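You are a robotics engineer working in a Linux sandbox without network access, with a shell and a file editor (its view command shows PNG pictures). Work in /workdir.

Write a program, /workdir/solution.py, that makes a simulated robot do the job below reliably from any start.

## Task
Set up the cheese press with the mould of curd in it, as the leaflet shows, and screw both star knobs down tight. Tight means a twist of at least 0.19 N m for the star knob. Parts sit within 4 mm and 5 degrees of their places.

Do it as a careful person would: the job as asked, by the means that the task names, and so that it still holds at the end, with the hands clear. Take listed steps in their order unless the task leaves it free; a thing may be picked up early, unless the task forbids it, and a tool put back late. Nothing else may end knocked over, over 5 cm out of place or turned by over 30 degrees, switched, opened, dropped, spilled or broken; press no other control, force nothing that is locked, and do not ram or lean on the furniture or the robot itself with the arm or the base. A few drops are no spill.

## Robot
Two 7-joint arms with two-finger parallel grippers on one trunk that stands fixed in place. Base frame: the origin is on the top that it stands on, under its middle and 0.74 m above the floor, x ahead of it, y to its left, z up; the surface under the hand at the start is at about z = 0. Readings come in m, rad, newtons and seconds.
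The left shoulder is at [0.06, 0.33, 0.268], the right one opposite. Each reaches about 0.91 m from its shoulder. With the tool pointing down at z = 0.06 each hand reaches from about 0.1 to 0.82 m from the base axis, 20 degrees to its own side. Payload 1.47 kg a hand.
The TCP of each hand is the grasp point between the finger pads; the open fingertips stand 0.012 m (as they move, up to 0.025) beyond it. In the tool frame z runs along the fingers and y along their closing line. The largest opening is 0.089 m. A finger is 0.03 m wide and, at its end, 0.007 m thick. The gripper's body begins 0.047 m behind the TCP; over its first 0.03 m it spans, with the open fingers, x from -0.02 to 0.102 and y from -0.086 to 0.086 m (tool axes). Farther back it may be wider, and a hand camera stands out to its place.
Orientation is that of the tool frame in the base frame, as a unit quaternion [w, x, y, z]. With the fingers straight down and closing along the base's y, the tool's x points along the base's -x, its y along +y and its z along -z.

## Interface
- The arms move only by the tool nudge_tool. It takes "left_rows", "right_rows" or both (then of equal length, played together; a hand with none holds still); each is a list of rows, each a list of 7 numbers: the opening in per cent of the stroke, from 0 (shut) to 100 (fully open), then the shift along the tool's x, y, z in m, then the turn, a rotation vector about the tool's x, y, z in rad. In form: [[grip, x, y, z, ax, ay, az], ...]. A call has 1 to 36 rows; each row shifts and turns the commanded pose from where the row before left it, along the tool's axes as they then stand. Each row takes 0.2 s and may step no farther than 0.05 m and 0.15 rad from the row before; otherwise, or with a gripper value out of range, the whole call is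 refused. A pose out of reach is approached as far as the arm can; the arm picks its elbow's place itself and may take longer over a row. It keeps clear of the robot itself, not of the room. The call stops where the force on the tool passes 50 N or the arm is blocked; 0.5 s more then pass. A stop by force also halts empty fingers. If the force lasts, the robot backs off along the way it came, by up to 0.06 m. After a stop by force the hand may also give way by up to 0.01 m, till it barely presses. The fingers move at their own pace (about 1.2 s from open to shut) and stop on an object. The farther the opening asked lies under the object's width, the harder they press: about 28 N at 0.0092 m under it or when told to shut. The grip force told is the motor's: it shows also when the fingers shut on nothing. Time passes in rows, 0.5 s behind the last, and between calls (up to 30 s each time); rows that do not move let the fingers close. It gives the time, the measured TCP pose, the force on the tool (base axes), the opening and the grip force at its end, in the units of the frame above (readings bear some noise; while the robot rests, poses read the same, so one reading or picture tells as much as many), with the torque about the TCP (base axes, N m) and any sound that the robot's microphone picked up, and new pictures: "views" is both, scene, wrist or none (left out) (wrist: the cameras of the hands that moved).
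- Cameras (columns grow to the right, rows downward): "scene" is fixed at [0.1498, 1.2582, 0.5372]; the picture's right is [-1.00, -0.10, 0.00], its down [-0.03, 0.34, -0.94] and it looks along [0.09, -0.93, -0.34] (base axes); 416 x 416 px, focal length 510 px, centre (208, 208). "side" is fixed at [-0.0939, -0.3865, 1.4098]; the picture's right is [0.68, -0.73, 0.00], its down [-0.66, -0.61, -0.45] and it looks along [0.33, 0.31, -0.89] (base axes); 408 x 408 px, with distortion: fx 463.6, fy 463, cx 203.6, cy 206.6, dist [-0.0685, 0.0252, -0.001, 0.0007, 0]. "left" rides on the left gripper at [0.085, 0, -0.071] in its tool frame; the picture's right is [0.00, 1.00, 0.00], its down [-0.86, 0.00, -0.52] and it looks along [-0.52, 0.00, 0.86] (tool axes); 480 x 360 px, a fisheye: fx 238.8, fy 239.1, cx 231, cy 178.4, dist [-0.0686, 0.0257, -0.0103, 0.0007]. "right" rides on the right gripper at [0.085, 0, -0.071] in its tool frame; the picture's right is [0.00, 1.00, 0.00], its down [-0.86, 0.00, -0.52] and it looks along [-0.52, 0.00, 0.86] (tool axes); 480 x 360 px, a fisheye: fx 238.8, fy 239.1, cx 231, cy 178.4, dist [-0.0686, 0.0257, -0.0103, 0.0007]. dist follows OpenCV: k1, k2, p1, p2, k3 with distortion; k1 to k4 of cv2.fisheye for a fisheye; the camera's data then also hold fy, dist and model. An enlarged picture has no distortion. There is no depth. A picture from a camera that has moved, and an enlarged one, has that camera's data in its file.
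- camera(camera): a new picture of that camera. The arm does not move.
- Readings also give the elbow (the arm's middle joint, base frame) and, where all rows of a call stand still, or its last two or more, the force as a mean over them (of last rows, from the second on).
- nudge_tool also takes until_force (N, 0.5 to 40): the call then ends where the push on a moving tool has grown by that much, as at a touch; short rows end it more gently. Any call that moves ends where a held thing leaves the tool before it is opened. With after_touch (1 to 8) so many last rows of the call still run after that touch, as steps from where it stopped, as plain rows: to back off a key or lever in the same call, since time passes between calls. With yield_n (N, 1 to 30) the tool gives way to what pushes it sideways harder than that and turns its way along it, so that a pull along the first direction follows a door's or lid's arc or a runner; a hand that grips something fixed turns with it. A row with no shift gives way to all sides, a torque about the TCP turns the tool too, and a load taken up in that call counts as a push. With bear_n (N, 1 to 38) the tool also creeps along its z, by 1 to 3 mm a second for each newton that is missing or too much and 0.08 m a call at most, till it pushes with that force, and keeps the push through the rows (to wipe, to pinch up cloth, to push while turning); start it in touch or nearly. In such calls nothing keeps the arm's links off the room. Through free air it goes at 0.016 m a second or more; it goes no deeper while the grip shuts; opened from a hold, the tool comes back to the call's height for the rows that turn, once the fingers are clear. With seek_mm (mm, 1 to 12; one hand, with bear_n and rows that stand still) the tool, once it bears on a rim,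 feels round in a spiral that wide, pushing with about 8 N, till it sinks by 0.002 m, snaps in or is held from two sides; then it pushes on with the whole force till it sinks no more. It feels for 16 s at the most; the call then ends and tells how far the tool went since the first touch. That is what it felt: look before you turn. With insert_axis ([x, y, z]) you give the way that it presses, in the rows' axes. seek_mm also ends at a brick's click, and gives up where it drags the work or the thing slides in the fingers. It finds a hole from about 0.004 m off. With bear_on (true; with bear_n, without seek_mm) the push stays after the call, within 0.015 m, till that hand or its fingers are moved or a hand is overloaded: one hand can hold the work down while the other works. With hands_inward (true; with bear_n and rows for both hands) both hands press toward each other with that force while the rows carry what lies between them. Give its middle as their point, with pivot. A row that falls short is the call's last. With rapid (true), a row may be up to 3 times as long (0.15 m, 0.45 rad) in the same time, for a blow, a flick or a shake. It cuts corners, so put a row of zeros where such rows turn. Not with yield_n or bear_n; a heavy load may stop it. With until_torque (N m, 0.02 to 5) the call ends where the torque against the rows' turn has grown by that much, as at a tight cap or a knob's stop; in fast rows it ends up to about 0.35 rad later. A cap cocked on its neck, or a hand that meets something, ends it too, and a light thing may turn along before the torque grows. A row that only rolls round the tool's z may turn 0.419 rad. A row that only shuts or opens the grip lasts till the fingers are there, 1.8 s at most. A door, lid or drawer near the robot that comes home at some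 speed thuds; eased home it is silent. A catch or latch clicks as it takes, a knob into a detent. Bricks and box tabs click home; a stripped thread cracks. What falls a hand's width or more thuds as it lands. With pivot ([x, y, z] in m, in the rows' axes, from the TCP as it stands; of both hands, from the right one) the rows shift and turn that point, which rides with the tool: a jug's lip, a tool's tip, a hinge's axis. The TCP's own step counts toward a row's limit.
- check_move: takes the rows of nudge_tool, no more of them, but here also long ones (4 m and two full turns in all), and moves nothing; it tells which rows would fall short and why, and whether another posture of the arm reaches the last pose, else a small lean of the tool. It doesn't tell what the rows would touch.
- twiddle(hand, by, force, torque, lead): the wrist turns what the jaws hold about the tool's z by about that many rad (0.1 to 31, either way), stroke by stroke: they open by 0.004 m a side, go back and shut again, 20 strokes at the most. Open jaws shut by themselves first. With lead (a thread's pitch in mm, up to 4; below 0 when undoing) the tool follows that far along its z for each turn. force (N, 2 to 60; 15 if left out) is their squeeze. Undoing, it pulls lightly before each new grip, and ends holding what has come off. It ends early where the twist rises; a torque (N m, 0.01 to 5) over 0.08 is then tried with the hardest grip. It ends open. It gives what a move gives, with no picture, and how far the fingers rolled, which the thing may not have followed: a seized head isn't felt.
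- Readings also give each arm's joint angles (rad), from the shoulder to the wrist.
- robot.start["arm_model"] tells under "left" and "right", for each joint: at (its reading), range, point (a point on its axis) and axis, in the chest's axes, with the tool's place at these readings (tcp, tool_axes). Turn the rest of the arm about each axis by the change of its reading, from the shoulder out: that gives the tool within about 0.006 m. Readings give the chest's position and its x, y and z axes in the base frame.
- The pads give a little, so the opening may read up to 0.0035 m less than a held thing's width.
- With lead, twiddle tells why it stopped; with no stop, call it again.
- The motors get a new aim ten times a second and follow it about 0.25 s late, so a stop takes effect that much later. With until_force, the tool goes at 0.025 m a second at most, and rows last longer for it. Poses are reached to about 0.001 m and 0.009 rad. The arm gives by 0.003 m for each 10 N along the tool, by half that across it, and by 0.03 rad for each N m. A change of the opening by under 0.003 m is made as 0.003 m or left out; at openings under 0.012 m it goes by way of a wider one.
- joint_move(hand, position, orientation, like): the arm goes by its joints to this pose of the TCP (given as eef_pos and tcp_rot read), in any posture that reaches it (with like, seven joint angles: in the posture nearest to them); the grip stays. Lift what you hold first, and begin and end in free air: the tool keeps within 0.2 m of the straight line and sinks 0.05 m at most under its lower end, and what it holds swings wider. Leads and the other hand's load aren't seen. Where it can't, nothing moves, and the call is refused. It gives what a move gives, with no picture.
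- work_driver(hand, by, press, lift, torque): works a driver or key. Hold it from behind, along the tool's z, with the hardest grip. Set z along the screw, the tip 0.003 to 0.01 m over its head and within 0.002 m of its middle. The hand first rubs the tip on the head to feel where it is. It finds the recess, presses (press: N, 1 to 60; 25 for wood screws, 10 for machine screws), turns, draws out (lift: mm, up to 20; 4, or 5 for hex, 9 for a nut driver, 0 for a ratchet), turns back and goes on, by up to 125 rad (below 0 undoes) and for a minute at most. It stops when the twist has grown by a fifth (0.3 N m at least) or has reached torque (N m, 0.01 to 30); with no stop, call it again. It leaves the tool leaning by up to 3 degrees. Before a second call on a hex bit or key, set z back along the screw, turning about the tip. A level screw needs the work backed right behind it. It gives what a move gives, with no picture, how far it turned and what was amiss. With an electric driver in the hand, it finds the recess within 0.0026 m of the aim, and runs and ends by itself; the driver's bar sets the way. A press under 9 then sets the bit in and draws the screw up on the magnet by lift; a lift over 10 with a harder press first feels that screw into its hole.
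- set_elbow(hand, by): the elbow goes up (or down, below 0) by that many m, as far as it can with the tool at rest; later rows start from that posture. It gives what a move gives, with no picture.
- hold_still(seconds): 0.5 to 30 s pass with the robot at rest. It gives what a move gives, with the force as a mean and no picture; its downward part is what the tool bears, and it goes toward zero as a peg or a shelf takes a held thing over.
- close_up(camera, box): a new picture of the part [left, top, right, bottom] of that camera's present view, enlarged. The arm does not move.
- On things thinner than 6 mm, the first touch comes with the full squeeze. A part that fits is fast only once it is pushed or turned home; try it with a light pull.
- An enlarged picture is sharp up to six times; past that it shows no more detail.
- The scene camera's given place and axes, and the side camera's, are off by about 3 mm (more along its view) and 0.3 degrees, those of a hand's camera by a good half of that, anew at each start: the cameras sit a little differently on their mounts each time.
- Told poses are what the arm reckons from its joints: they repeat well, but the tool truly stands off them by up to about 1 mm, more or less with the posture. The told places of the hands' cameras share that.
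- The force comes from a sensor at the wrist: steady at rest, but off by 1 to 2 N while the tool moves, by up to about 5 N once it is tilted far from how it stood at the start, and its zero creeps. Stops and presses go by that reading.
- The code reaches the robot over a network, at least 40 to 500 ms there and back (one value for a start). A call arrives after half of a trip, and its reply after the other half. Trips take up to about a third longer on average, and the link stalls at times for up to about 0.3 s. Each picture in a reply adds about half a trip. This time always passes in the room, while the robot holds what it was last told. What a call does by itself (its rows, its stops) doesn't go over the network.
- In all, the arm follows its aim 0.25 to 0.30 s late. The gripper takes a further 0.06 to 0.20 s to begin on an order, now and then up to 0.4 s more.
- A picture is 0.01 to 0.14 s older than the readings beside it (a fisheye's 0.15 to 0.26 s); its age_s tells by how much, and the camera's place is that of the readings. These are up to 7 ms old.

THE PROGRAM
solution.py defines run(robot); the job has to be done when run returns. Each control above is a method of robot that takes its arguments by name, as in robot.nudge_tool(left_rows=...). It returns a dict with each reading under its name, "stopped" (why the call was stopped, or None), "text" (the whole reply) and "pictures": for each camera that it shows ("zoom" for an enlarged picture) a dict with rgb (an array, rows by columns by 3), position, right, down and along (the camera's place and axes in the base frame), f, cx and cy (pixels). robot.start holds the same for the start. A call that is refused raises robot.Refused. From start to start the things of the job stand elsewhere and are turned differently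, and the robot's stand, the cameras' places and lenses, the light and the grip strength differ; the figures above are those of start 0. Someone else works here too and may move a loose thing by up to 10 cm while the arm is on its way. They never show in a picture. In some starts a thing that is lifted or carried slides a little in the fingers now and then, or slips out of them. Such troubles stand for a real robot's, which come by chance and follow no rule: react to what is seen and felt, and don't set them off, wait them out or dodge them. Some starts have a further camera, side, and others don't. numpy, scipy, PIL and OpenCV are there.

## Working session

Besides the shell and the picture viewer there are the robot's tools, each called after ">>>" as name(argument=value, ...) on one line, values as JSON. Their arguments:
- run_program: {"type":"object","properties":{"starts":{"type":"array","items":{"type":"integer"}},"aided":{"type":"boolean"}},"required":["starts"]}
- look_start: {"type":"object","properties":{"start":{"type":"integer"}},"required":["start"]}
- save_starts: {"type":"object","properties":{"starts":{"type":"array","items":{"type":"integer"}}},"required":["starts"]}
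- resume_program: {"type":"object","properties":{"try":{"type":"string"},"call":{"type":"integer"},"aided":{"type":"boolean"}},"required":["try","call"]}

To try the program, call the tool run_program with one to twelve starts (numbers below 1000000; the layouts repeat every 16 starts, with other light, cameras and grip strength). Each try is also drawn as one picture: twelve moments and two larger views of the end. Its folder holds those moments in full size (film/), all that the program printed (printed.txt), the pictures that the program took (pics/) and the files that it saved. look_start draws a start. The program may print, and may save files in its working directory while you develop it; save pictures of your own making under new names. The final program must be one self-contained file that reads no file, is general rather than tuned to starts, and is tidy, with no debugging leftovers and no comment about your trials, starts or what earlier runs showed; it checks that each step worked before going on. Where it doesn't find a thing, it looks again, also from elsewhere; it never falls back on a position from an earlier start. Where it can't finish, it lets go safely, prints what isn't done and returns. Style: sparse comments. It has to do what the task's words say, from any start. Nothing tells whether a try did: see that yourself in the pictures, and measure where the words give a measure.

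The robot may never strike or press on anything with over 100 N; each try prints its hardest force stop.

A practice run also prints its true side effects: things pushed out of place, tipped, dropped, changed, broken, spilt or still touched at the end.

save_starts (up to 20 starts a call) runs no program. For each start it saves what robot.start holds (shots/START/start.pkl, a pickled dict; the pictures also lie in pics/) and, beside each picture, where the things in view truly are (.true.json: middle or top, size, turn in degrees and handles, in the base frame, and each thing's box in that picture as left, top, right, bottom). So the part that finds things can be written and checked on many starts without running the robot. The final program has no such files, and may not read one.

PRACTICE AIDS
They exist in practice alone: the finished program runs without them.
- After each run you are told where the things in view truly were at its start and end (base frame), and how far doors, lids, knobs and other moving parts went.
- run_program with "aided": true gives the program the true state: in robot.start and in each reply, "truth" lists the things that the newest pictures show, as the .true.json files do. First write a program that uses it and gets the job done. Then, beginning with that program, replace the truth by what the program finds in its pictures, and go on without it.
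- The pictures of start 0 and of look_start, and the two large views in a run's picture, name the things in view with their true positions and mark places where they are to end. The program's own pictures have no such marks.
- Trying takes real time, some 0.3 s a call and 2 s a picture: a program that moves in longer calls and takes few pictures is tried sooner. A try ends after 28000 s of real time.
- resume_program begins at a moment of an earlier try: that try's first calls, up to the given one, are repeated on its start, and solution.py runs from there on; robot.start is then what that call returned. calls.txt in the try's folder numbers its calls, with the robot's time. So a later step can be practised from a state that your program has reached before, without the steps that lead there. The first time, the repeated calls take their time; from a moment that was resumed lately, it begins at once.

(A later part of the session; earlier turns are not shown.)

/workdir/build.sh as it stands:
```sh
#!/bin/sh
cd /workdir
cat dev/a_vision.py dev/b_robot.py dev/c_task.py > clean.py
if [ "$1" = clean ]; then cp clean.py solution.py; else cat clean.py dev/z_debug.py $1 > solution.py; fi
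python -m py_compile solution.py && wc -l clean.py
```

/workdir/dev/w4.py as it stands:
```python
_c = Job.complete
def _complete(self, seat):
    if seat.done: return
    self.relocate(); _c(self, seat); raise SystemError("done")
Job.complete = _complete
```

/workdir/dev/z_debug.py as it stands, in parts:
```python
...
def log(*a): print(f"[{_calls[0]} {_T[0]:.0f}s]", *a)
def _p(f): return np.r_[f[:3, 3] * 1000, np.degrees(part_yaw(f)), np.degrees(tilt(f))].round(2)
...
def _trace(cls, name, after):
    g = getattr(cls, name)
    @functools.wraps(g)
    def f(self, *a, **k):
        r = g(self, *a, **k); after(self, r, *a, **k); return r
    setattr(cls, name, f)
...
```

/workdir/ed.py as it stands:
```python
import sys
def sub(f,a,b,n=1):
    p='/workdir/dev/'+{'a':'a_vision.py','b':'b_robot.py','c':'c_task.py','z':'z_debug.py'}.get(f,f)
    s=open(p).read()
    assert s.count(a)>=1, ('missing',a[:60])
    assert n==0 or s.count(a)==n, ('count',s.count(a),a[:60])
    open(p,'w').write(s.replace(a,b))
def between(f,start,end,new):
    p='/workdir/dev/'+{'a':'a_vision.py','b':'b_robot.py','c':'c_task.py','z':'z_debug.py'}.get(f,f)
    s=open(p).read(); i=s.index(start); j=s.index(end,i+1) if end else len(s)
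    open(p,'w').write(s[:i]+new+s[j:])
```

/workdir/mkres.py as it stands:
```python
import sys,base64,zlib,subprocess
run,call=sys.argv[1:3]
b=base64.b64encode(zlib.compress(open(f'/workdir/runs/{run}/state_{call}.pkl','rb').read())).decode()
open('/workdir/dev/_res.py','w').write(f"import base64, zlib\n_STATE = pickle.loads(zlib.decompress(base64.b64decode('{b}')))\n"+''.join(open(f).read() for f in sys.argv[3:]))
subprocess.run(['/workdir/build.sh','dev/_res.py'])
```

```bash
cd /workdir && cat dev/z_debug.py; ls runs/051*; awk 'NR>=680 && NR<=715' runs/051_start133/calls.txt | cut -c1-150; tail -30 runs/051_start133/log.txt | cut -c1-200
```

```text
# ================= DEV ONLY
import pickle, time, traceback, functools
np.set_printoptions(precision=4, suppress=True, linewidth=200)
_n = [0]; _T = [0.0]; _calls = [0]; _quiet = [0]
def log(*a): print(f"[{_calls[0]} {_T[0]:.0f}s]", *a)
def _p(f): return np.r_[f[:3, 3] * 1000, np.degrees(part_yaw(f)), np.degrees(tilt(f))].round(2)
_match = match
def match(view, kind, guess, spans, tool=None):
    f, s = _match(view, kind, guess, spans, tool)
    if view.picture.get("model") != "fisheye" and not (tool is not None and spans[0] > 0.002 and s < 0.5):
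        _n[0] += 1
        img = np.ascontiguousarray(view.picture["rgb"]).copy()
        o = kind.outline(carry(np.linalg.inv(f), view.eye))
        for u in view.pixels(carry(f, o[:, :3])):
            if np.abs(u).max() < 2000: cv2.circle(img, (int(u[0] * 16), int(u[1] * 16)), 12, (0, 255, 0), -1, cv2.LINE_AA, 4)
        cv2.putText(img, f"{_n[0]} c{_calls[0]} {kind.name} {s:.2f}", (4, 20), 0, 0.6, (255, 255, 0), 2)
        cv2.imwrite(f"ov_{_n[0]:03d}.jpg", img[..., ::-1])
        _M.append(dict(n=_n[0], call=_calls[0], kind=kind.name, guess=guess, spans=spans, tool=tool, told=view.told, frame=view.frame, found=f, share=s))
        log("match", _n[0], kind.name, f"{s:.2f}", _p(f), "d", ((f - guess)[:3, 3] * 1000 @ (np.eye(3) if tool is None else tool[:3, :3])).round(2))
    return f, s
_M = []
class _Spy:
    def __init__(s, r): s._r = r; s.start = r.start; s.Refused = r.Refused
    def __getattr__(s, k):
        def f(**a):
            _calls[0] += 1
            try: r = getattr(s._r, k)(**a)
            except s.Refused as e: log("REFUSED", k, str(e)[:150]); raise
            _T[0] = r.get("t", _T[0])
            if r.get("stopped"): "by as much as was asked" in r["stopped"] or log("STOP", k, r["stopped"])
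            if k == "check_move" and "every row" not in r["text"]: log("check:", r["text"][:260])
            if k in ("twiddle",) or "sound" in r.get("text", "") or "heard" in r.get("text", ""): log("TEXT", r["text"][:700].replace("\n", " | "))
            return r
        return f
def _trace(cls, name, after):
    g = getattr(cls, name)
    @functools.wraps(g)
    def f(self, *a, **k):
        r = g(self, *a, **k); after(self, r, *a, **k); return r
    setattr(cls, name, f)
def _err(h): return f"err {((h.tcp - h.aim)[:3, 3] * 1000).round(1)} rot {(rotvec(h.tcp[:3, :3] @ h.aim[:3, :3].T) * 1000).round(0)} F {np.array(h.read('wrist_force'))} w {h.read('grip_width')} gf {h.read('grasp_force')}"
_trace(Hand, "play", lambda h, r, *a, **k: r == SHORT and log("SHORT", h.name, _p(h.tcp), "for", _p(a[0][-1]), h.read("joint angles")))
_trace(Hand, "settle", lambda h, r, g: log("settle", _err(h)))
_trace(Hand, "feel", lambda h, r, *a: log("feel", r, "foot", _p(h.tcp @ h.held) if h.load else _p(h.tcp), _err(h)))
_trace(Hand, "fingers", lambda h, r, o: log("fingers", round(o, 4), _err(h)))
_g = Hand.lift_elbow
def _le(h):
    a, c = np.array(h.read("joint angles")), _calls[0]; _g(h)
    if c != _calls[0]: log("elbow", a, np.array(h.read("joint angles")), _err(h))
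Hand.lift_elbow = _le
_trace(Hand, "unwind", lambda h, r, g: log("unwind", h.name, np.array(h.read("joint angles"))))
_trace(Job, "scan", lambda j, r, h, *a: log("scan", h.name, _p(h.tcp), "missing", [k.name for k in j.missing()]))
_trace(Job, "calibrate", lambda j, r, h: log("mount", h.name, h.mount[:3, 3] * 1000, rotvec(h.mount[:3, :3]) * 1000))
_trace(Job, "take", lambda j, r, h, p, w: log("TOOK", h.name, p.kind.name, "lean", round(np.degrees(np.arctan2(h.held[0, 2], -h.held[2, 2]))), "held", h.held[:3, 3] * 1000, "q", np.array(h.read("joint angles"))))
_trace(Job, "inspect", lambda j, r, h: log("held", r, h.held[:3, 3] * 1000, "axis", h.held[:3, 2], _err(h)))
_trace(Job, "fit", lambda j, r, h, s: log("=== FITTED", s.kind.name, _p(s.part.pose), "rel base", (np.linalg.inv(j.base.pose) @ s.part.pose)[:3, 3] * 1000))
_trace(Job, "tighten", lambda j, r, h, z: log("TIGHT", r, h.read("torque"), z))
_trace(Job, "hunt", lambda j, r, s: log("HUNTED", s.kind.name, _p(j.room.parts[-1].pose), "axis", j.room.parts[-1].pose[:3, 2], "seated", s.done))
_trace(Job, "relocate", lambda j, r: log("### RELOCATED", _p(j.base.pose), [h.base is None for h in j.hands]))
_trace(Job, "shove", lambda j, r, p: log("SHOVED", p.kind.name, _p(p.pose), j.last_seen))
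_trace(Job, "set_down", lambda j, r, h, t: log("SET DOWN", _p(h.tcp), np.array(h.read("joint angles"))))
_trace(Hand, "route", lambda h, r, g: log("route", h.name, h.load and h.load.name, "to", _p(g), r and (len(r), [int(p[2, 3] * 1000) for p in r[::max(1, len(r) // 8)]])) if h.load or not r else None)
def _draw(view, kind, f, text, colour=(0, 255, 0)):
    img = np.ascontiguousarray(view.picture["rgb"]).copy()
    for g in f:
        e, s = kind.contours(carry(np.linalg.inv(g), view.eye[None]), 1)
        for u in view.pixels(carry(g, e[0][s[0], :3])):
            if np.abs(u).max() < 2000: cv2.circle(img, (int(u[0] * 16), int(u[1] * 16)), 10, colour, -1, cv2.LINE_AA, 4)
    cv2.putText(img, text, (4, 20), 0, 0.55, (255, 255, 0), 2)
    return img[..., ::-1]
_breed = breed
_B = []
def breed(views, kind, *a, **k):
    t = time.time(); f, m = _breed(views, kind, *a, **k); _n[0] += 1
    sh = [round(float(agreement(v, kind, f[:1], 0, 1)[1][0]), 2) for v in views]
    cv2.imwrite(f"ov_{_n[0]:03d}.jpg", np.hstack([cv2.resize(_draw(v, kind, f[:1], f"{_n[0]} c{_calls[0]} {m[0]:.2f} {sh}"), None, fx=360 / v.rgb.shape[0], fy=360 / v.rgb.shape[0]) for v in views]))
    log("breed", _n[0], kind.name, len(views), m[:4].round(2), sh, _p(f[0]), "axis", f[0][:3, 2].round(2), f"{time.time() - t:.1f}s")
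    _B.append(dict(n=_n[0], kind=kind.name, views=[(v.picture, v.told, v.frame) for v in views], found=f[0]))
    return f, m
_STATE = None
def _state(j):
    P = j.room.parts
    return dict(call=_calls[0], bare=np.packbits(j.room.bare), parts=[(p.kind.name, p.pose, p.placed) for p in P], seats=[P.index(s.part) if s.part in P else None for s in j.seats], last_seen=j.last_seen,
              posts=[P.index(p) for p in [j.base, *j.posts]], hands=[dict(mount=h.mount, camera=h.camera, base=h.base, aim=h.aim, opening=h.opening, held=h.held, load=h.load and h.load.name) for h in j.hands])
def _save(j): j.base and pickle.dump(_state(j), open(f"state_{_calls[0]}.pkl", "wb"))
def _restore(j, st):
    K = {k.name: k for k in [*STOCK, POST]}; _calls[0] = st["call"] + 3
    j.room.bare = np.unpackbits(st["bare"])[:j.room.bare.size].reshape(j.room.bare.shape) > 0
    P = j.room.parts = [Part(K[n], p, pl) for n, p, pl in st["parts"]]
    for s, i in zip(j.seats, st["seats"]): s.part = None if i is None else P[i]; s.done = i is not None
    j.base, *j.posts = [P[i] for i in st["posts"]]; j.last_seen = st["last_seen"]
    for h, d in zip(j.hands, st["hands"]): h.__dict__.update(d); h.overview = h.view(h.lens); h.load = d["load"] and K[d["load"]]
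    j.room.note(j.hands[0].view(j.hands[0].lens)); j.survey = j.look_round = lambda: None
for _name in ("complete", "survey", "fetch", "recover", "hunt"): _trace(Job, _name, lambda j, r, *a: _save(j))
_init = Trouble.__init__
def _ti(self, *a): log("TROUBLE", *a); _init(self, *a)
Trouble.__init__ = _ti
def run(robot):
    spy = _Spy(robot)
    if any(n not in robot.start.get("pictures", {}) or "arm_model" not in robot.start for n in SIDE):
        spy.start = dict(robot.hold_still(seconds=0.5)); spy.start["pictures"] = {n: robot.camera(camera=n)["pictures"][n] for n in SIDE}
    job = Job(spy)
    if _STATE: _restore(job, _STATE)
    import sys, io
    out, sys.stdout = sys.stdout, open("log.txt", "w", buffering=1)
    try: job.run()
    except Exception: traceback.print_exc(file=sys.stdout)
    log("end"); sys.stdout = out
    for l in open("log.txt"):
        if l.startswith("Mishap") or "### " in l or "Error" in l or "HUNTED" in l or l.startswith(("Not done", "The ")): print(l.strip()[:130])
    pickle.dump(_M, open("matches.pkl", "wb")); pickle.dump(_B, open("breeds.pkl", "wb"))
    r = job.room
    if r.to_wall is not None:
        img = np.dstack([(r.to_leaflet < 0) * 255, r.bare * 160, (r.to_wall < 0) * 255]).astype(np.uint8)
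        cv2.imwrite("room.png", img.transpose(1, 0, 2)[::-1, ::-1])
breeds.pkl
calls.txt
film
film.png
log.txt
matches.pkl
ov_001.jpg
ov_002.jpg
ov_003.jpg
ov_004.jpg
ov_005.jpg
ov_006.jpg
ov_007.jpg
ov_008.jpg
ov_009.jpg
ov_010.jpg
ov_011.jpg
ov_012.jpg
ov_013.jpg
ov_014.jpg
ov_015.jpg
ov_016.jpg
ov_017.jpg
ov_018.jpg
ov_019.jpg
ov_020.jpg
ov_021.jpg
ov_022.jpg
ov_023.jpg
ov_024.jpg
ov_025.jpg
ov_026.jpg
ov_027.jpg
ov_028.jpg
ov_029.jpg
ov_030.jpg
ov_031.jpg
ov_032.jpg
ov_033.jpg
ov_034.jpg
ov_035.jpg
ov_036.jpg
ov_037.jpg
ov_038.jpg
ov_039.jpg
ov_040.jpg
ov_041.jpg
ov_042.jpg
ov_043.jpg
ov_044.jpg
ov_045.jpg
ov_046.jpg
ov_047.jpg
ov_048.jpg
ov_049.jpg
ov_050.jpg
ov_051.jpg
ov_052.jpg
ov_053.jpg
ov_054.jpg
ov_055.jpg
ov_056.jpg
ov_057.jpg
ov_058.jpg
ov_059.jpg
ov_060.jpg
ov_061.jpg
ov_062.jpg
ov_063.jpg
ov_064.jpg
ov_065.jpg
ov_066.jpg
ov_067.jpg
ov_068.jpg
ov_069.jpg
ov_070.jpg
ov_071.jpg
ov_072.jpg
ov_073.jpg
ov_074.jpg
ov_075.jpg
ov_076.jpg
ov_077.jpg
ov_078.jpg
ov_079.jpg
ov_080.jpg
ov_081.jpg
ov_082.jpg
ov_083.jpg
ov_084.jpg
ov_085.jpg
ov_086.jpg
ov_087.jpg
ov_088.jpg
ov_089.jpg
ov_090.jpg
ov_091.jpg
ov_092.jpg
ov_093.jpg
ov_094.jpg
ov_095.jpg
ov_096.jpg
ov_097.jpg
ov_098.jpg
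ov_099.jpg
ov_100.jpg
ov_1000.jpg
ov_1001.jpg
ov_1002.jpg
ov_1003.jpg
ov_1004.jpg
ov_1005.jpg
ov_1006.jpg
ov_1007.jpg
ov_1008.jpg
ov_1009.jpg
ov_101.jpg
ov_1010.jpg
ov_1011.jpg
ov_1012.jpg
ov_1013.jpg
ov_1014.jpg
ov_1015.jpg
ov_1016.jpg
ov_1017.jpg
ov_1018.jpg
ov_1019.jpg
ov_102.jpg
ov_1020.jpg
ov_1021.jpg
ov_1022.jpg
ov_1023.jpg
ov_1024.jpg
ov_1025.jpg
ov_1026.jpg
ov_1027.jpg
ov_1028.jpg
ov_1029.jpg
ov_103.jpg
ov_1030.jpg
ov_1031.jpg
ov_1032.jpg
ov_1033.jpg
ov_104.jpg
ov_105.jpg
ov_106.jpg
ov_107.jpg
ov_108.jpg
ov_109.jpg
ov_110.jpg
ov_111.jpg
ov_112.jpg
ov_113.jpg
ov_114.jpg
ov_115.jpg
ov_116.jpg
ov_117.jpg
ov_118.jpg
ov_119.jpg
ov_120.jpg
ov_121.jpg
ov_122.jpg
ov_123.jpg
ov_124.jpg
ov_125.jpg
ov_126.jpg
ov_127.jpg
ov_128.jpg
ov_129.jpg
ov_130.jpg
ov_131.jpg
ov_132.jpg
ov_133.jpg
ov_134.jpg
ov_135.jpg
ov_136.jpg
ov_137.jpg
ov_138.jpg
ov_139.jpg
ov_140.jpg
ov_141.jpg
ov_142.jpg
ov_143.jpg
ov_144.jpg
ov_145.jpg
ov_146.jpg
ov_147.jpg
ov_148.jpg
ov_149.jpg
ov_150.jpg
ov_151.jpg
ov_152.jpg
ov_153.jpg
ov_154.jpg
ov_155.jpg
ov_156.jpg
ov_157.jpg
ov_158.jpg
ov_159.jpg
ov_160.jpg
ov_161.jpg
ov_162.jpg
ov_163.jpg
ov_164.jpg
ov_165.jpg
ov_166.jpg
ov_167.jpg
ov_168.jpg
ov_169.jpg
ov_170.jpg
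ov_171.jpg
ov_172.jpg
ov_173.jpg
ov_174.jpg
ov_175.jpg
ov_176.jpg
ov_177.jpg
ov_178.jpg
ov_179.jpg
ov_180.jpg
ov_181.jpg
ov_182.jpg
ov_183.jpg
ov_184.jpg
ov_185.jpg
ov_186.jpg
ov_187.jpg
ov_188.jpg
ov_189.jpg
ov_190.jpg
ov_191.jpg
ov_192.jpg
ov_193.jpg
ov_194.jpg
ov_195.jpg
ov_196.jpg
ov_197.jpg
ov_198.jpg
ov_199.jpg
ov_200.jpg
ov_201.jpg
ov_202.jpg
ov_203.jpg
ov_204.jpg
ov_205.jpg
ov_206.jpg
ov_207.jpg
ov_208.jpg
ov_209.jpg
ov_210.jpg
ov_211.jpg
ov_212.jpg
ov_213.jpg
ov_214.jpg
ov_215.jpg
ov_216.jpg
ov_217.jpg
ov_218.jpg
ov_219.jpg
ov_220.jpg
ov_221.jpg
ov_222.jpg
ov_223.jpg
ov_224.jpg
ov_225.jpg
ov_226.jpg
ov_227.jpg
ov_228.jpg
ov_229.jpg
ov_230.jpg
ov_231.jpg
ov_232.jpg
ov_233.jpg
ov_234.jpg
ov_235.jpg
ov_236.jpg
ov_237.jpg
ov_238.jpg
ov_239.jpg
ov_240.jpg
ov_241.jpg
ov_242.jpg
ov_243.jpg
ov_244.jpg
ov_245.jpg
ov_246.jpg
ov_247.jpg
ov_248.jpg
ov_249.jpg
ov_250.jpg
ov_251.jpg
ov_252.jpg
ov_253.jpg
ov_254.jpg
ov_255.jpg
ov_256.jpg
ov_257.jpg
ov_258.jpg
ov_259.jpg
ov_260.jpg
ov_261.jpg
ov_262.jpg
ov_263.jpg
ov_264.jpg
ov_265.jpg
ov_266.jpg
ov_267.jpg
ov_268.jpg
ov_269.jpg
ov_270.jpg
ov_271.jpg
ov_272.jpg
ov_273.jpg
ov_274.jpg
ov_275.jpg
ov_276.jpg
ov_277.jpg
ov_278.jpg
ov_279.jpg
ov_280.jpg
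ov_281.jpg
ov_282.jpg
ov_283.jpg
ov_284.jpg
ov_285.jpg
ov_286.jpg
ov_287.jpg
ov_288.jpg
ov_289.jpg
ov_290.jpg
ov_291.jpg
ov_292.jpg
ov_293.jpg
ov_294.jpg
ov_295.jpg
ov_296.jpg
ov_297.jpg
ov_298.jpg
ov_299.jpg
ov_300.jpg
ov_301.jpg
ov_302.jpg
ov_303.jpg
ov_304.jpg
ov_305.jpg
ov_306.jpg
ov_307.jpg
ov_308.jpg
ov_309.jpg
ov_310.jpg
ov_311.jpg
ov_312.jpg
ov_313.jpg
ov_314.jpg
ov_315.jpg
ov_316.jpg
ov_317.jpg
ov_318.jpg
ov_319.jpg
ov_320.jpg
ov_321.jpg
ov_322.jpg
ov_323.jpg
ov_324.jpg
ov_325.jpg
ov_326.jpg
ov_327.jpg
ov_328.jpg
ov_329.jpg
ov_330.jpg
ov_331.jpg
ov_332.jpg
ov_333.jpg
ov_334.jpg
ov_335.jpg
ov_336.jpg
ov_337.jpg
ov_338.jpg
ov_339.jpg
ov_340.jpg
ov_341.jpg
ov_342.jpg
ov_343.jpg
ov_344.jpg
ov_345.jpg
ov_346.jpg
ov_347.jpg
ov_348.jpg
ov_349.jpg
ov_350.jpg
ov_351.jpg
ov_352.jpg
ov_353.jpg
ov_354.jpg
ov_355.jpg
ov_356.jpg
ov_357.jpg
ov_358.jpg
ov_359.jpg
ov_360.jpg
ov_361.jpg
ov_362.jpg
ov_363.jpg
ov_364.jpg
ov_365.jpg
ov_366.jpg
ov_367.jpg
ov_368.jpg
ov_369.jpg
ov_370.jpg
ov_371.jpg
ov_372.jpg
ov_373.jpg
ov_374.jpg
ov_375.jpg
ov_376.jpg
ov_377.jpg
ov_378.jpg
ov_379.jpg
ov_380.jpg
ov_381.jpg
ov_382.jpg
ov_383.jpg
ov_384.jpg
ov_385.jpg
ov_386.jpg
ov_387.jpg
ov_388.jpg
ov_389.jpg
ov_390.jpg
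ov_391.jpg
ov_392.jpg
ov_393.jpg
ov_394.jpg
ov_395.jpg
ov_396.jpg
ov_397.jpg
ov_398.jpg
ov_399.jpg
ov_400.jpg
ov_401.jpg
ov_402.jpg
ov_403.jpg
ov_404.jpg
ov_405.jpg
ov_406.jpg
ov_407.jpg
ov_408.jpg
ov_409.jpg
ov_410.jpg
ov_411.jpg
ov_412.jpg
ov_413.jpg
ov_414.jpg
ov_415.jpg
ov_416.jpg
ov_417.jpg
ov_418.jpg
ov_419.jpg
ov_420.jpg
ov_421.jpg
ov_422.jpg
ov_423.jpg
ov_424.jpg
ov_425.jpg
ov_426.jpg
ov_427.jpg
ov_428.jpg
ov_429.jpg
ov_430.jpg
ov_431.jpg
ov_432.jpg
ov_433.jpg
ov_434.jpg
ov_435.jpg
ov_436.jpg
ov_437.jpg
ov_438.jpg
ov_439.jpg
ov_440.jpg
ov_441.jpg
ov_442.jpg
ov_443.jpg
ov_444.jpg
ov_445.jpg
ov_446.jpg
ov_447.jpg
ov_448.jpg
ov_449.jpg
ov_450.jpg
ov_451.jpg
ov_452.jpg
ov_453.jpg
ov_454.jpg
ov_455.jpg
ov_456.jpg
ov_457.jpg
ov_458.jpg
ov_459.jpg
ov_460.jpg
ov_461.jpg
ov_462.jpg
ov_463.jpg
ov_464.jpg
ov_465.jpg
ov_466.jpg
ov_467.jpg
ov_468.jpg
ov_469.jpg
ov_470.jpg
ov_471.jpg
ov_472.jpg
ov_473.jpg
ov_474.jpg
ov_475.jpg
ov_476.jpg
ov_477.jpg
ov_478.jpg
ov_479.jpg
ov_480.jpg
ov_481.jpg
ov_482.jpg
ov_483.jpg
ov_484.jpg
ov_485.jpg
ov_486.jpg
ov_487.jpg
ov_488.jpg
ov_489.jpg
ov_490.jpg
ov_491.jpg
ov_492.jpg
ov_493.jpg
ov_494.jpg
ov_495.jpg
ov_496.jpg
ov_497.jpg
ov_498.jpg
ov_499.jpg
ov_500.jpg
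ov_501.jpg
ov_502.jpg
ov_503.jpg
ov_504.jpg
ov_505.jpg
ov_506.jpg
ov_507.jpg
ov_508.jpg
ov_509.jpg
ov_510.jpg
ov_511.jpg
ov_512.jpg
ov_513.jpg
ov_514.jpg
ov_515.jpg
ov_516.jpg
ov_517.jpg
ov_518.jpg
ov_519.jpg
ov_520.jpg
ov_521.jpg
ov_522.jpg
ov_523.jpg
ov_524.jpg
ov_525.jpg
ov_526.jpg
ov_527.jpg
ov_528.jpg
ov_529.jpg
ov_530.jpg
ov_531.jpg
ov_532.jpg
ov_533.jpg
ov_534.jpg
ov_535.jpg
ov_536.jpg
ov_537.jpg
ov_538.jpg
ov_539.jpg
ov_540.jpg
ov_541.jpg
ov_542.jpg
ov_543.jpg
ov_544.jpg
ov_545.jpg
ov_546.jpg
ov_547.jpg
ov_548.jpg
ov_549.jpg
ov_550.jpg
ov_551.jpg
ov_552.jpg
ov_553.jpg
ov_554.jpg
ov_555.jpg
ov_556.jpg
ov_557.jpg
ov_558.jpg
ov_559.jpg
ov_560.jpg
ov_561.jpg
ov_562.jpg
ov_563.jpg
ov_564.jpg
ov_565.jpg
ov_566.jpg
ov_567.jpg
ov_568.jpg
ov_569.jpg
ov_570.jpg
ov_571.jpg
ov_572.jpg
ov_573.jpg
ov_574.jpg
ov_575.jpg
ov_576.jpg
ov_577.jpg
ov_578.jpg
ov_579.jpg
ov_580.jpg
ov_581.jpg
ov_582.jpg
ov_583.jpg
ov_584.jpg
ov_585.jpg
ov_586.jpg
ov_587.jpg
ov_588.jpg
ov_589.jpg
ov_590.jpg
ov_591.jpg
ov_592.jpg
ov_593.jpg
ov_594.jpg
ov_595.jpg
ov_596.jpg
ov_597.jpg
ov_598.jpg
ov_599.jpg
ov_600.jpg
ov_601.jpg
ov_602.jpg
ov_603.jpg
ov_604.jpg
ov_605.jpg
ov_606.jpg
ov_607.jpg
ov_608.jpg
ov_609.jpg
ov_610.jpg
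ov_611.jpg
ov_612.jpg
ov_613.jpg
ov_614.jpg
ov_615.jpg
ov_616.jpg
ov_617.jpg
ov_618.jpg
ov_619.jpg
ov_620.jpg
ov_621.jpg
ov_622.jpg
ov_623.jpg
ov_624.jpg
ov_625.jpg
ov_626.jpg
ov_627.jpg
ov_628.jpg
ov_629.jpg
ov_630.jpg
ov_631.jpg
ov_632.jpg
ov_633.jpg
ov_634.jpg
ov_635.jpg
ov_636.jpg
ov_637.jpg
ov_638.jpg
ov_639.jpg
ov_640.jpg
ov_641.jpg
ov_642.jpg
ov_643.jpg
ov_644.jpg
ov_645.jpg
ov_646.jpg
ov_647.jpg
ov_648.jpg
ov_649.jpg
ov_650.jpg
ov_651.jpg
ov_652.jpg
ov_653.jpg
ov_654.jpg
ov_655.jpg
ov_656.jpg
ov_657.jpg
ov_658.jpg
ov_659.jpg
ov_660.jpg
ov_661.jpg
ov_662.jpg
ov_663.jpg
ov_664.jpg
ov_665.jpg
ov_666.jpg
ov_667.jpg
ov_668.jpg
ov_669.jpg
ov_670.jpg
ov_671.jpg
ov_672.jpg
ov_673.jpg
ov_674.jpg
ov_675.jpg
ov_676.jpg
ov_677.jpg
ov_678.jpg
ov_679.jpg
ov_680.jpg
ov_681.jpg
ov_682.jpg
ov_683.jpg
ov_684.jpg
ov_685.jpg
ov_686.jpg
ov_687.jpg
ov_688.jpg
ov_689.jpg
ov_690.jpg
ov_691.jpg
ov_692.jpg
ov_693.jpg
ov_694.jpg
ov_695.jpg
ov_696.jpg
ov_697.jpg
ov_698.jpg
ov_699.jpg
ov_700.jpg
ov_701.jpg
ov_702.jpg
ov_703.jpg
ov_704.jpg
ov_705.jpg
ov_706.jpg
ov_707.jpg
ov_708.jpg
ov_709.jpg
ov_710.jpg
ov_711.jpg
ov_712.jpg
ov_713.jpg
ov_714.jpg
ov_715.jpg
ov_716.jpg
ov_717.jpg
ov_718.jpg
ov_719.jpg
ov_720.jpg
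ov_721.jpg
ov_722.jpg
ov_723.jpg
ov_724.jpg
ov_725.jpg
ov_726.jpg
ov_727.jpg
ov_728.jpg
ov_729.jpg
ov_730.jpg
ov_731.jpg
ov_732.jpg
ov_733.jpg
ov_734.jpg
ov_735.jpg
ov_736.jpg
ov_737.jpg
ov_738.jpg
ov_739.jpg
ov_740.jpg
ov_741.jpg
ov_742.jpg
ov_743.jpg
ov_744.jpg
ov_745.jpg
ov_746.jpg
ov_747.jpg
ov_748.jpg
ov_749.jpg
ov_750.jpg
ov_751.jpg
ov_752.jpg
ov_753.jpg
ov_754.jpg
ov_755.jpg
ov_756.jpg
ov_757.jpg
ov_758.jpg
ov_759.jpg
ov_760.jpg
ov_761.jpg
ov_762.jpg
ov_763.jpg
ov_764.jpg
ov_765.jpg
ov_766.jpg
ov_767.jpg
ov_768.jpg
ov_769.jpg
ov_770.jpg
ov_771.jpg
ov_772.jpg
ov_773.jpg
ov_774.jpg
ov_775.jpg
ov_776.jpg
ov_777.jpg
ov_778.jpg
ov_779.jpg
ov_780.jpg
ov_781.jpg
ov_782.jpg
ov_783.jpg
ov_784.jpg
ov_785.jpg
ov_786.jpg
ov_787.jpg
ov_788.jpg
ov_789.jpg
ov_790.jpg
ov_791.jpg
ov_792.jpg
ov_793.jpg
ov_794.jpg
ov_795.jpg
ov_796.jpg
ov_797.jpg
ov_798.jpg
ov_799.jpg
ov_800.jpg
ov_801.jpg
ov_802.jpg
ov_803.jpg
ov_804.jpg
ov_805.jpg
ov_806.jpg
ov_807.jpg
ov_808.jpg
ov_809.jpg
ov_810.jpg
ov_811.jpg
ov_812.jpg
ov_813.jpg
ov_814.jpg
ov_815.jpg
ov_816.jpg
ov_817.jpg
ov_818.jpg
ov_819.jpg
ov_820.jpg
ov_821.jpg
ov_822.jpg
ov_823.jpg
ov_824.jpg
ov_825.jpg
ov_826.jpg
ov_827.jpg
ov_828.jpg
ov_829.jpg
ov_830.jpg
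ov_831.jpg
ov_832.jpg
ov_833.jpg
ov_834.jpg
ov_835.jpg
ov_836.jpg
ov_837.jpg
ov_838.jpg
ov_839.jpg
ov_840.jpg
ov_841.jpg
ov_842.jpg
ov_843.jpg
ov_844.jpg
ov_845.jpg
ov_846.jpg
ov_847.jpg
ov_848.jpg
ov_849.jpg
ov_850.jpg
ov_851.jpg
ov_852.jpg
ov_853.jpg
ov_854.jpg
ov_855.jpg
ov_856.jpg
ov_857.jpg
ov_858.jpg
ov_859.jpg
ov_860.jpg
ov_861.jpg
ov_862.jpg
ov_863.jpg
ov_864.jpg
ov_865.jpg
ov_866.jpg
ov_867.jpg
ov_868.jpg
ov_869.jpg
ov_870.jpg
ov_871.jpg
ov_872.jpg
ov_873.jpg
ov_874.jpg
ov_875.jpg
ov_876.jpg
ov_877.jpg
ov_878.jpg
ov_879.jpg
ov_880.jpg
ov_881.jpg
ov_882.jpg
ov_883.jpg
ov_884.jpg
ov_885.jpg
ov_886.jpg
ov_887.jpg
ov_888.jpg
ov_889.jpg
ov_890.jpg
ov_891.jpg
ov_892.jpg
ov_893.jpg
ov_894.jpg
ov_895.jpg
ov_896.jpg
ov_897.jpg
ov_898.jpg
ov_899.jpg
ov_900.jpg
ov_901.jpg
ov_902.jpg
ov_903.jpg
ov_904.jpg
ov_905.jpg
ov_906.jpg
ov_907.jpg
ov_908.jpg
ov_909.jpg
ov_910.jpg
ov_911.jpg
ov_912.jpg
ov_913.jpg
ov_914.jpg
ov_915.jpg
ov_916.jpg
ov_917.jpg
ov_918.jpg
ov_919.jpg
ov_920.jpg
ov_921.jpg
ov_922.jpg
ov_923.jpg
ov_924.jpg
ov_925.jpg
ov_926.jpg
ov_927.jpg
ov_928.jpg
ov_929.jpg
ov_930.jpg
ov_931.jpg
ov_932.jpg
ov_933.jpg
ov_934.jpg
ov_935.jpg
ov_936.jpg
ov_937.jpg
ov_938.jpg
ov_939.jpg
ov_940.jpg
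ov_941.jpg
ov_942.jpg
ov_943.jpg
ov_944.jpg
ov_945.jpg
ov_946.jpg
ov_947.jpg
ov_948.jpg
ov_949.jpg
ov_950.jpg
ov_951.jpg
ov_952.jpg
ov_953.jpg
ov_954.jpg
ov_955.jpg
ov_956.jpg
ov_957.jpg
ov_958.jpg
ov_959.jpg
ov_960.jpg
ov_961.jpg
ov_962.jpg
ov_963.jpg
ov_964.jpg
ov_965.jpg
ov_966.jpg
ov_967.jpg
ov_968.jpg
ov_969.jpg
ov_970.jpg
ov_971.jpg
ov_972.jpg
ov_973.jpg
ov_974.jpg
ov_975.jpg
ov_976.jpg
ov_977.jpg
ov_978.jpg
ov_979.jpg
ov_980.jpg
ov_981.jpg
ov_982.jpg
ov_983.jpg
ov_984.jpg
ov_985.jpg
ov_986.jpg
ov_987.jpg
ov_988.jpg
ov_989.jpg
ov_990.jpg
ov_991.jpg
ov_992.jpg
ov_993.jpg
ov_994.jpg
ov_995.jpg
ov_996.jpg
ov_997.jpg
ov_998.jpg
ov_999.jpg
pics
printed.txt
room.png
solution.py
state_1111.pkl
state_1125.pkl
state_1247.pkl
state_1264.pkl
state_555.pkl
state_560.pkl
state_569.pkl
state_579.pkl
state_593.pkl
state_630.pkl
state_710.pkl
state_724.pkl
state_843.pkl
state_857.pkl
state_978.pkl
state_992.pkl
680 1358.5 s nudge_tool
681 1359.8 s nudge_tool
682 1364.7 s nudge_tool
683 1365.1 s close_up
684 1367.2 s nudge_tool
685 1368.5 s nudge_tool
686 1372.0 s nudge_tool
687 1372.3 s close_up
688 1374.4 s nudge_tool
689 1375.4 s nudge_tool
690 1380.3 s nudge_tool
691 1381.1 s check_move
692 1381.4 s check_move
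693 1386.9 s nudge_tool
694 1387.2 s close_up
695 1389.6 s nudge_tool
696 1391.6 s nudge_tool
697 1393.5 s nudge_tool
698 1396.1 s nudge_tool
699 1397.1 s nudge_tool
700 1399.5 s nudge_tool
701 1400.6 s nudge_tool
702 1400.9 s check_move
703 1405.3 s nudge_tool
704 1405.6 s camera
705 1407.0 s close_up
706 1407.5 s check_move
707 1407.8 s check_move
708 1411.8 s nudge_tool
709 1412.1 s close_up
710 1414.5 s nudge_tool
711 1416.5 s nudge_tool
712 1418.5 s nudge_tool
713 1420.7 s nudge_tool
714 1421.0 s check_move
715 1427.8 s nudge_tool
[1349 2560s] match 1015 press bar 0.53 [350.88 -44.63 160.75 -76.62   4.76] d [ 0.41 -0.05 -5.65]
[1349 2560s] match 1016 press bar 0.42 [351.92 -46.91 147.87 -77.01   4.57] d [ 1.41 -0.52  2.55]
[1349 2560s] match 1017 press bar 0.35 [351.41 -47.71 142.   -76.69   5.74] d [1.91 0.16 3.53]
[1349 2560s] match 1018 press bar 0.34 [351.18 -47.07 138.73 -76.85   4.06] d [1.55 0.24 1.7 ]
[1349 2560s] match 1019 press bar 0.25 [350.86 -45.86 134.76 -76.79   1.74] d [0.51 0.26 0.46]
[1349 2560s] held True [-33.2905   0.1263  15.7656] axis [ 0.1809 -0.001  -0.9835] err [ 0.6 -0.3 -0.1] rot [-3. -2.  1.] F [-0.8  1.4 -0.5] w 0.0359 gf 27.8
[1352 2567s] feel True foot [350.83 -45.26 159.41 -77.43   0.76] err [ 0.5 -1.2 -0.1] rot [ -6. -12.  -0.] F [ 0.9 -3.  -1.4] w 0.0359 gf 27.7
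[1353 2567s] match 1020 press bar 0.47 [350.76 -45.16 159.81 -77.41   0.39] d [-0.02 -0.   -0.38]
[1353 2567s] match 1021 press bar 0.55 [350.72 -45.16 160.94 -77.09   3.49] d [ 0.18  0.02 -1.49]
[1353 2567s] match 1022 press bar 0.54 [350.59 -44.49 160.4  -77.06   4.51] d [ 0.36 -0.04 -6.  ]
[1353 2567s] match 1023 press bar 0.47 [351.88 -46.1  149.18 -77.64   3.35] d [ 1.01 -0.88  0.47]
[1353 2567s] match 1024 press bar 0.34 [351.31 -47.86 141.12 -77.25   6.15] d [1.99 0.11 3.77]
[1353 2567s] match 1025 press bar 0.27 [350.81 -45.6  139.25 -77.52   1.06] d [0.31 0.05 0.25]
[1353 2567s] match 1026 press bar 0.25 [350.73 -46.33 133.65 -77.42   2.63] d [0.88 0.3  0.98]
[1353 2567s] held True [-33.309    0.1249  15.3906] axis [ 0.1867 -0.0012 -0.9824] err [ 0.5 -1.2 -0.1] rot [ -6. -12.  -0.] F [ 0.9 -3.  -1.4] w 0.0359 gf 27.7
[1356 2573s] feel True foot [350.35 -44.29 163.54 -77.6    0.2 ] err [0.3 0.8 1. ] rot [2. 3. 0.] F [-0.6  1.5 -1.2] w 0.0359 gf 28.2
[1357 2573s] match 1027 press bar 0.43 [350.26 -44.33 163.7  -77.58   0.53] d [ 0.07  0.09 -0.1 ]
[1357 2573s] match 1028 press bar 0.55 [350.25 -44.22 164.51 -77.34   3.87] d [ 0.12  0.07 -0.92]
[1357 2573s] match 1029 press bar 0.55 [350.13 -43.71 164.15 -77.36   5.11] d [ 0.45  0.08 -5.58]
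[1357 2573s] match 1030 press bar 0.46 [351.32 -46.05 150.44 -77.8    4.33] d [ 1.36 -0.57  3.46]
[1357 2573s] match 1031 press bar 0.34 [350.76 -45.63 147.09 -77.67   2.69] d [ 1.14 -0.12  1.74]
[1357 2573s] match 1032 press bar 0.25 [350.3  -44.76 143.35 -77.72   1.13] d [0.43 0.14 0.33]
[1357 2573s] match 1033 press bar 0.23 [350.31 -45.35 137.74 -77.5    2.4 ] d [0.88 0.26 1.03]
[1357 2573s] held True [-33.1932   0.193   14.4746] axis [ 0.2484 -0.0024 -0.9687] err [0.3 0.8 1. ] rot [2. 3. 0.] F [-0.6  1.5 -1.2] w 0.0359 gf 28.2
[1358 2575s] TROUBLE the press bar does not go into its place
Mishap: the press bar does not go into its place
[1358 2575s] TROUBLE too many mishaps
Not done: press bar, press spring, press spring, thrust washer, thrust washer, star knob, star knob
[1360 2578s] fingers 0.044 err [0.1 0.1 0.3] rot [-1.  2.  0.] F [-0.3  1.1 -1.1] w 0.044 gf 0.0
[1363 2588s] end
```

```bash
cd /workdir && grep -v "match \|settle\|breed" runs/051_start133/log.txt | awk -F'[][ ]' '$2>=690 && $2<=730' | cut -c1-170; grep -n "match.*pusher\|FITTED" runs/051_start133/log.txt | head -5 | cut -c1-170; cat dev/a_vision.py | sed -n 1,220p
```

```text
[690 1356s] held True [-33.6471   0.0817  16.0185] axis [ 0.233  -0.0005 -0.9725] err [-0.3  0.6  0.1] rot [ 5.  5. -1.] F [-0.6  1.3 -1.5] w 0.0359 gf 27.8
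[693 1365s] feel True foot [352.78 -45.38 157.63 -76.06   0.3 ] err [ 0.6 -1.3  0.1] rot [5. 0. 2.] F [-1.   0.9 -0.7] w 0.0359 gf 27.7
[694 1365s] held True [-33.786    0.1238  14.7269] axis [ 0.2433 -0.0002 -0.97  ] err [ 0.6 -1.3  0.1] rot [5. 0. 2.] F [-1.   0.9 -0.7] w 0.0359 gf 27.7
[697 1372s] feel True foot [352.43 -45.07 157.85 -75.6    0.34] err [ 0.6 -1.  -0.1] rot [-4. -5. -3.] F [-0.1 -3.5 -1.3] w 0.0359 gf 28.1
[698 1372s] held True [-33.8499   0.0347  14.0036] axis [ 0.2497 -0.0001 -0.9683] err [ 0.6 -1.  -0.1] rot [-4. -5. -3.] F [-0.1 -3.5 -1.3] w 0.0359 gf 28.1
[699 1374s] TROUBLE the press bar does not go into its place
[702 1380s] route left press bar to [382.92 221.77  62.01 -38.56  14.46] (23, [262, 259, 249, 210, 191, 181, 152, 112, 71, 67, 67, 62])
[705 1387s] held True [-33.1713  -0.0284  13.775 ] axis [ 0.2627 -0.0002 -0.9649] err [-0.   0.2  1.1] rot [-2.  0.  5.] F [-0.9  0.  -2.5] w 0.0359 gf 28.5
[707 1392s] feel True foot [359.37 239.88   6.21 -38.61   0.06] err [-0.5 -0.1 -0.1] rot [ 1. -0.  3.] F [-0.9  0.1 -2.4] w 0.0359 gf 27.7
[708 1394s] fingers 0.044 err [-0.4 -0.2 -0.2] rot [-0.  0.  0.] F [-0.8  0.1 -1.8] w 0.0443 gf 0.0
[709 1396s] SET DOWN [368.9  231.4   85.7  -38.51  15.23] [ 0.475 -0.358 -0.225  2.953  0.096  0.295 -0.504]
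[716 1405s] ### RELOCATED [352.34 -45.49   0.   104.13   0.  ] [False, True]
[722 1416s] feel False foot [386.1  218.5   27.7  -38.07   0.  ] err [ 0.8 -0.4  0.4] rot [0. 0. 2.] F [-0.2  0.3 -1.5] w 0.0537 gf 0.1
[723 1418s] fingers 0.024 err [ 0.8 -0.5  0.6] rot [ 1. -3.  2.] F [-0.3  0.1 -0.7] w 0.0359 gf 27.7
[724 1421s] TOOK left press bar lean 0 held [-33.9695  -0.      27.8577] q [ 0.356 -0.031 -0.028  2.702 -0.003  0.469 -0.332]
[725 1421s] route left press bar to [305.56 -86.51 277.86 -75.87   0.  ] (30, [59, 73, 73, 73, 102, 135, 179, 235, 265, 265])
[728 1428s] route left press bar to [262.96  84.25 277.86 -75.87   0.  ] (10, [278, 277, 277, 277, 277, 277, 277, 277, 277, 277])
"""Set up the cheese press as its leaflet shows and screw both star knobs tight.

Poses are 4x4 matrices in the base frame; a part's pose is that of the middle of its foot.
"""
from dataclasses import dataclass
from functools import cached_property
from itertools import chain, product

import cv2
import numpy as np
from scipy.ndimage import maximum_filter1d
from scipy.optimize import least_squares
from scipy.spatial.transform import Rotation

UP = np.array([0.0, 0.0, 1.0])
SIDE = {"left": 1, "right": -1}
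SHOULDERS = {name: np.array([0.06, 0.33 * side]) for name, side in SIDE.items()}
FEET = [(np.zeros(2), 0.055)] + [(xy, 0.063) for xy in SHOULDERS.values()]
STROKE, PAD, WRIST = 0.089, 0.015, 0.247   # full opening, half a pad's width, wrist behind the TCP
ROLL_LIMIT, SWEEP = 2.7, 4 * np.pi / 3     # of the wrist either way, and of one stroke on a knob
TIGHT = 0.29                               # twist to reach on a knob, with a margin over the 0.19 asked
ATTEMPTS = 8
LEANS = np.radians((-32, 70))              # of the tool, with which a part can be stood on the table
LIFT = 0.018                               # of a part just taken, back along the tool
NARROW = 0.004                             # opening of fingers that push
TUCKED = 0.21                              # distance of a drawn-in hand from its shoulder

# Places to look from, as distance from the shoulder and azimuth (outward is positive).
STATIONS = [(0.23, -1.2), (0.42, -0.7), (0.4, -0.1), (0.24, 0.2)]
MORE_STATIONS = [(0.23, -1.6), (0.36, -1.1), (0.25, -0.6), (0.52, -0.7), (0.5, -0.3), (0.45, 0.3), (0.25, 0.9)]
# Roll of the wrist, and the TCP's distance behind and above the post's end.
CALIBRATION_VIEWS = [(-1.9, 0.075, 0.06), (-1.9, 0.0, 0.06), (0.0, 0.0, 0.06), (0.0, 0.075, 0.06),
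                     (0.0, 0.04, 0.13), (1.9, 0.075, 0.06), (1.9, 0.0, 0.06)]
SHORT = "it fell short"
CHANCE = np.random.default_rng(0)


class Trouble(Exception):
    """A step went wrong and may be tried again."""


class Misfit(Trouble):
    """The press is not as it was expected: it may have been pushed."""


# ---------------------------------------------------------------- geometry

def wrap(angle, period=2 * np.pi):
    return (angle + period / 2) % period - period / 2


def turn(vector):
    return Rotation.from_rotvec(vector).as_matrix()


def rotvec(matrix):
    return Rotation.from_matrix(matrix).as_rotvec()


def pose(position=(0, 0, 0), axes=np.eye(3)):
    result = np.eye(4)
    result[:3, :3], result[:3, 3] = axes, position
    return result


def standing(xy, z=0.0, yaw=0.0):
    return pose((xy[0], xy[1], z), turn(UP * yaw))


def hanging(position, yaw, lean=0.0):
    """Tool pointing down with its camera toward yaw; a positive lean raises the camera."""
    return pose(position, turn(UP * yaw) @ np.diag([1, -1, -1]) @ turn((0, lean, 0)))


def raised(frame, by):
    return pose(UP * by) @ frame


def backed(frame, by):
    return frame @ pose((0, 0, -by))


def at_height(frame, z):
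    return raised(frame, z - frame[2, 3])


def carry(frame, points):
    """Points of a frame, or of each of several frames, in the base frame."""
    shift = frame[:3, 3] if frame.ndim == 2 else frame[:, None, :3, 3]
    return np.asarray(points) @ np.swapaxes(frame[..., :3, :3], -1, -2) + shift


def bearing(vector):
    return np.arctan2(vector[1], vector[0])


def heading(angle):
    return np.array([np.cos(angle), np.sin(angle)])


def part_yaw(frame):
    return bearing(frame[:, 0])


def tool_yaw(frame):
    return bearing(frame[:, 1]) + np.pi / 2


def tilt(frame):
    return np.arccos(min(1.0, abs(frame[2, 2])))


def apart(a, b):
    return np.linalg.norm(a[:2, 3] - b[:2, 3])


def corner_distance(a, b):
    """Signed distance to a corner, from the signed distances to its two sides."""
    return np.hypot(np.maximum(a, 0), np.maximum(b, 0)) + np.minimum(np.maximum(a, b), 0)


def line(start, end, step, spin):
    """Poses from start to end, no more than step and spin apart."""
    shift, twist = end[:3, 3] - start[:3, 3], rotvec(end[:3, :3] @ start[:3, :3].T)
    count = int(max(np.linalg.norm(shift) / step, np.linalg.norm(twist) / spin)) + 1
    return [pose(start[:3, 3] + t * shift, turn(t * twist) @ start[:3, :3]) for t in np.arange(1, count + 1) / count]


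# ---------------------------------------------------------------- the parts

def ring(radius, z, count=48, x=0.0, lobes=0.0):
    """Edge points, each followed by its tangent."""
    a = np.linspace(0, 2 * np.pi, count, endpoint=False)
    r, dr = radius + lobes * np.cos(6 * a), -6 * lobes * np.sin(6 * a)
    c, s = np.cos(a), np.sin(a)
    tangent = np.c_[dr * c - r * s, dr * s + r * c, 0 * a]
    return np.c_[x + r * c, r * s, z + 0 * a, tangent / np.hypot(r, dr)[:, None]]


def rectangle(half_x, half_y, z, spacing):
    edges = []
    for sign in (1, -1):
        for x in np.arange(spacing / 2 - half_x, half_x, spacing):
            edges.append((x, sign * half_y, z, -sign, 0, 0))
        for y in np.arange(spacing / 2 - half_y, half_y, spacing):
            edges.append((sign * half_x, y, z, 0, sign, 0))
    return np.array(edges)


@dataclass(eq=False)
class Kind:
    name: str
    stack: list                 # its sections, as (radius, bottom, top)
    edges: np.ndarray           # upper edges
    paint: str = ""
    face: float = 0.0           # height of the face that shows the paint
    half: tuple = (0.0, 0.0)    # half sides, for the rectangular parts
    period: float = 0.0         # turn after which it looks the same; 0 if round
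    skirt: np.ndarray = None    # lower edges; on the near side they stand in for a rounded top's
    shaft: tuple = None         # heights between which its flanks are seen
    hollow: tuple = None        # radius and floor of a vessel's inside
    bore: float = 0.0           # radius of the hole in its foot
    rests: tuple = (0, 90)      # tilts, in degrees, at which it can lie on the table
    reversible: bool = False    # alike at both ends
    width: float = 0.0          # between the pads
    tips: float = 0.0           # height of the fingertips in the grasp
    floor: float = 0.002        # lowest height that a pad's corner may take
    offset: tuple = (0.0, 0.0)  # of the grasp from the part's axis, in tool x and y

    def __post_init__(self):
        self.radius, low, high = max(self.stack)
        self.height, self.waist = self.stack[-1][2], (low + high) / 2
        self.middle = UP * self.height / 2
        self.extent = np.hypot(*self.half) + self.radius
        self.blur = min(self.extent, 0.04) / 5
        rims = [self.edges, self.edges * (1, 1, 0, 1, 1, 1) if any(self.half) else ring(self.stack[0][0], 0, 64)]
        rims += [ring(self.bore, 0, 24)] if self.bore else []
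        self.rims = np.vstack(rims + ([] if self.skirt is None else [self.skirt]))

    def distance(self, frame, points):
        """Level distance of points from the part's footprint."""
        x, y = np.moveaxis((points[..., :2] - frame[:2, 3]) @ frame[:2, :2], -1, 0)
        return corner_distance(np.abs(x) - self.half[0], np.abs(y) - self.half[1]) - self.radius

    def depth(self, points):
        """Signed distance from its surface of points in the part's own frame."""
        x, y, z = np.moveaxis(points, -1, 0)
        level = corner_distance(np.abs(x) - self.half[0], np.abs(y) - self.half[1])
        solid = np.min([corner_distance(level - r, np.maximum(low - z, z - high)) for r, low, high in self.stack], 0)
        return np.maximum(solid, -corner_distance(level - self.hollow[0], self.hollow[1] - z)) if self.hollow else solid

    def contours(self, eyes, stride):
        """Rims and flanks for each of several eyes anywhere round the part, and whether each is in sight."""
        edges = [np.broadcast_to(self.rims[::stride], (len(eyes), *self.rims[::stride].shape))]
        for radius, low, high in [] if any(self.half) else self.stack:
            spread = np.arccos(np.minimum(1, radius / np.hypot(*eyes.T[:2])))[:, None, None] * [[-1], [1]]
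            heights = np.linspace(low, high, 3 + int(20 * (high - low) / self.height / stride))[1:-1]
            a, z = np.broadcast_arrays(bearing(eyes.T)[:, None, None] + spread, heights)
            edges.append(np.stack([radius * np.cos(a), radius * np.sin(a), z, 0 * a, 0 * a, 0 * a + 1], -1).reshape(len(eyes), -1, 6))
        edges = np.concatenate(edges, 1).astype(np.float32)
        rays = eyes[:, None].astype(np.float32) - edges[..., :3]
        rays /= np.linalg.norm(rays, axis=2, keepdims=True)
        return edges, np.all([self.depth(edges[..., :3] + d * rays) > -0.0006 for d in (0.002, 0.007, 0.018)], 0)

    def outline(self, eye):
        """The edges that are seen from an eye above, in the part's own frame."""
        edges = [self.edges]
        if self.skirt is not None:
            sight = eye - self.skirt[:, :3]
            facing = (np.cross(self.skirt[:, 3:], UP) * sight).sum(1) / np.linalg.norm(sight, axis=1)
            edges = [self.edges[facing < 0.1], self.skirt[(facing > 0.1) & (self.skirt[:, :2] @ eye[:2] > 0)]]
        if self.shaft:
            spread = np.arccos(min(1.0, self.radius / np.linalg.norm(eye[:2])))
            for a in (bearing(eye) - spread, bearing(eye) + spread):
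                edges.append([(*self.radius * heading(a), z, *UP) for z in np.linspace(*self.shaft, 10)])
        return np.vstack(edges)


POST_X, POST_TOP, PITCH = 0.088, 0.222, 0.0015
POST = Kind("post", [(0.005, 0, POST_TOP)], ring(0.004, POST_TOP), shaft=(0.213, 0.2205))
```

```bash
cd /workdir && python - <<'E'
from ed import *
sub('z','_trace(Job, "shove"','_trace(Job, "centre", lambda j, r, p: log("CENTRED", _p(p.pose)))\n_trace(Job, "shove"')
E
python mkres.py 051_start133 710 dev/w4.py
```

```text
1728 clean.py
```

>>> resume_program(try="051_start133", call=699)

```text
start 133: the program ran to its end; ended at 1542 s after 80 calls; force stops 0; side effects: none; picture: runs/052_start133/film.png
truly, at the start (base frame, m): press base middle [0.357, 0.042, 0.111], turned -84.0 degrees; whey dish middle [0.379, 0.269, 0.012], turned -105.0 degrees; curd mould middle [0.459, -0.242, 0.037], turned -113.0 degrees; follower disc middle [0.292, 0.44, 0.019], turned 164.0 degrees; pusher block middle [0.261, -0.367, 0.032], turned 51.0 degrees; press bar middle [0.207, 0.04, 0.009], turned -91.0 degrees; press spring middle [0.167, 0.19, 0.018], turned 93.0 degrees; thrust washer middle [0.142, -0.054, 0.005], turned -11.0 degrees; press spring middle [0.083, 0.178, 0.018], turned -125.0 degrees; thrust washer middle [0.342, -0.147, 0.005], turned 31.0 degrees; star knob middle [0.351, -0.366, 0.014], turned -48.0 degrees; star knob middle [0.524, -0.015, 0.014], turned 75.0 degrees; leaflet middle [0.635, 0.302, 0.133], turned -88.0 degrees
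truly, at the end (base frame, m): press base middle [0.352, -0.046, 0.111], turned -76.0 degrees; whey dish middle [0.353, -0.044, 0.042], turned 164.0 degrees; curd mould middle [0.352, -0.043, 0.071], turned -26.0 degrees; follower disc middle [0.352, -0.044, 0.103], turned 103.0 degrees; pusher block middle [0.353, -0.045, 0.129], turned 133.0 degrees; press bar middle [0.353, -0.046, 0.159], turned -76.0 degrees; press spring middle [0.167, 0.19, 0.018], turned 93.0 degrees; thrust washer middle [0.142, -0.054, 0.005], turned -11.0 degrees; press spring middle [0.083, 0.178, 0.018], turned -125.0 degrees; thrust washer middle [0.348, -0.194, 0.005], turned 57.0 degrees; star knob middle [0.351, -0.366, 0.014], turned -48.0 degrees; star knob middle [0.524, -0.015, 0.014], turned 75.0 degrees
[719 1407s] ### RELOCATED [352.34 -45.49   0.   104.13   0.  ] [False, True]
self.relocate(); _c(self, seat); raise SystemError("done")
SystemError: done
```

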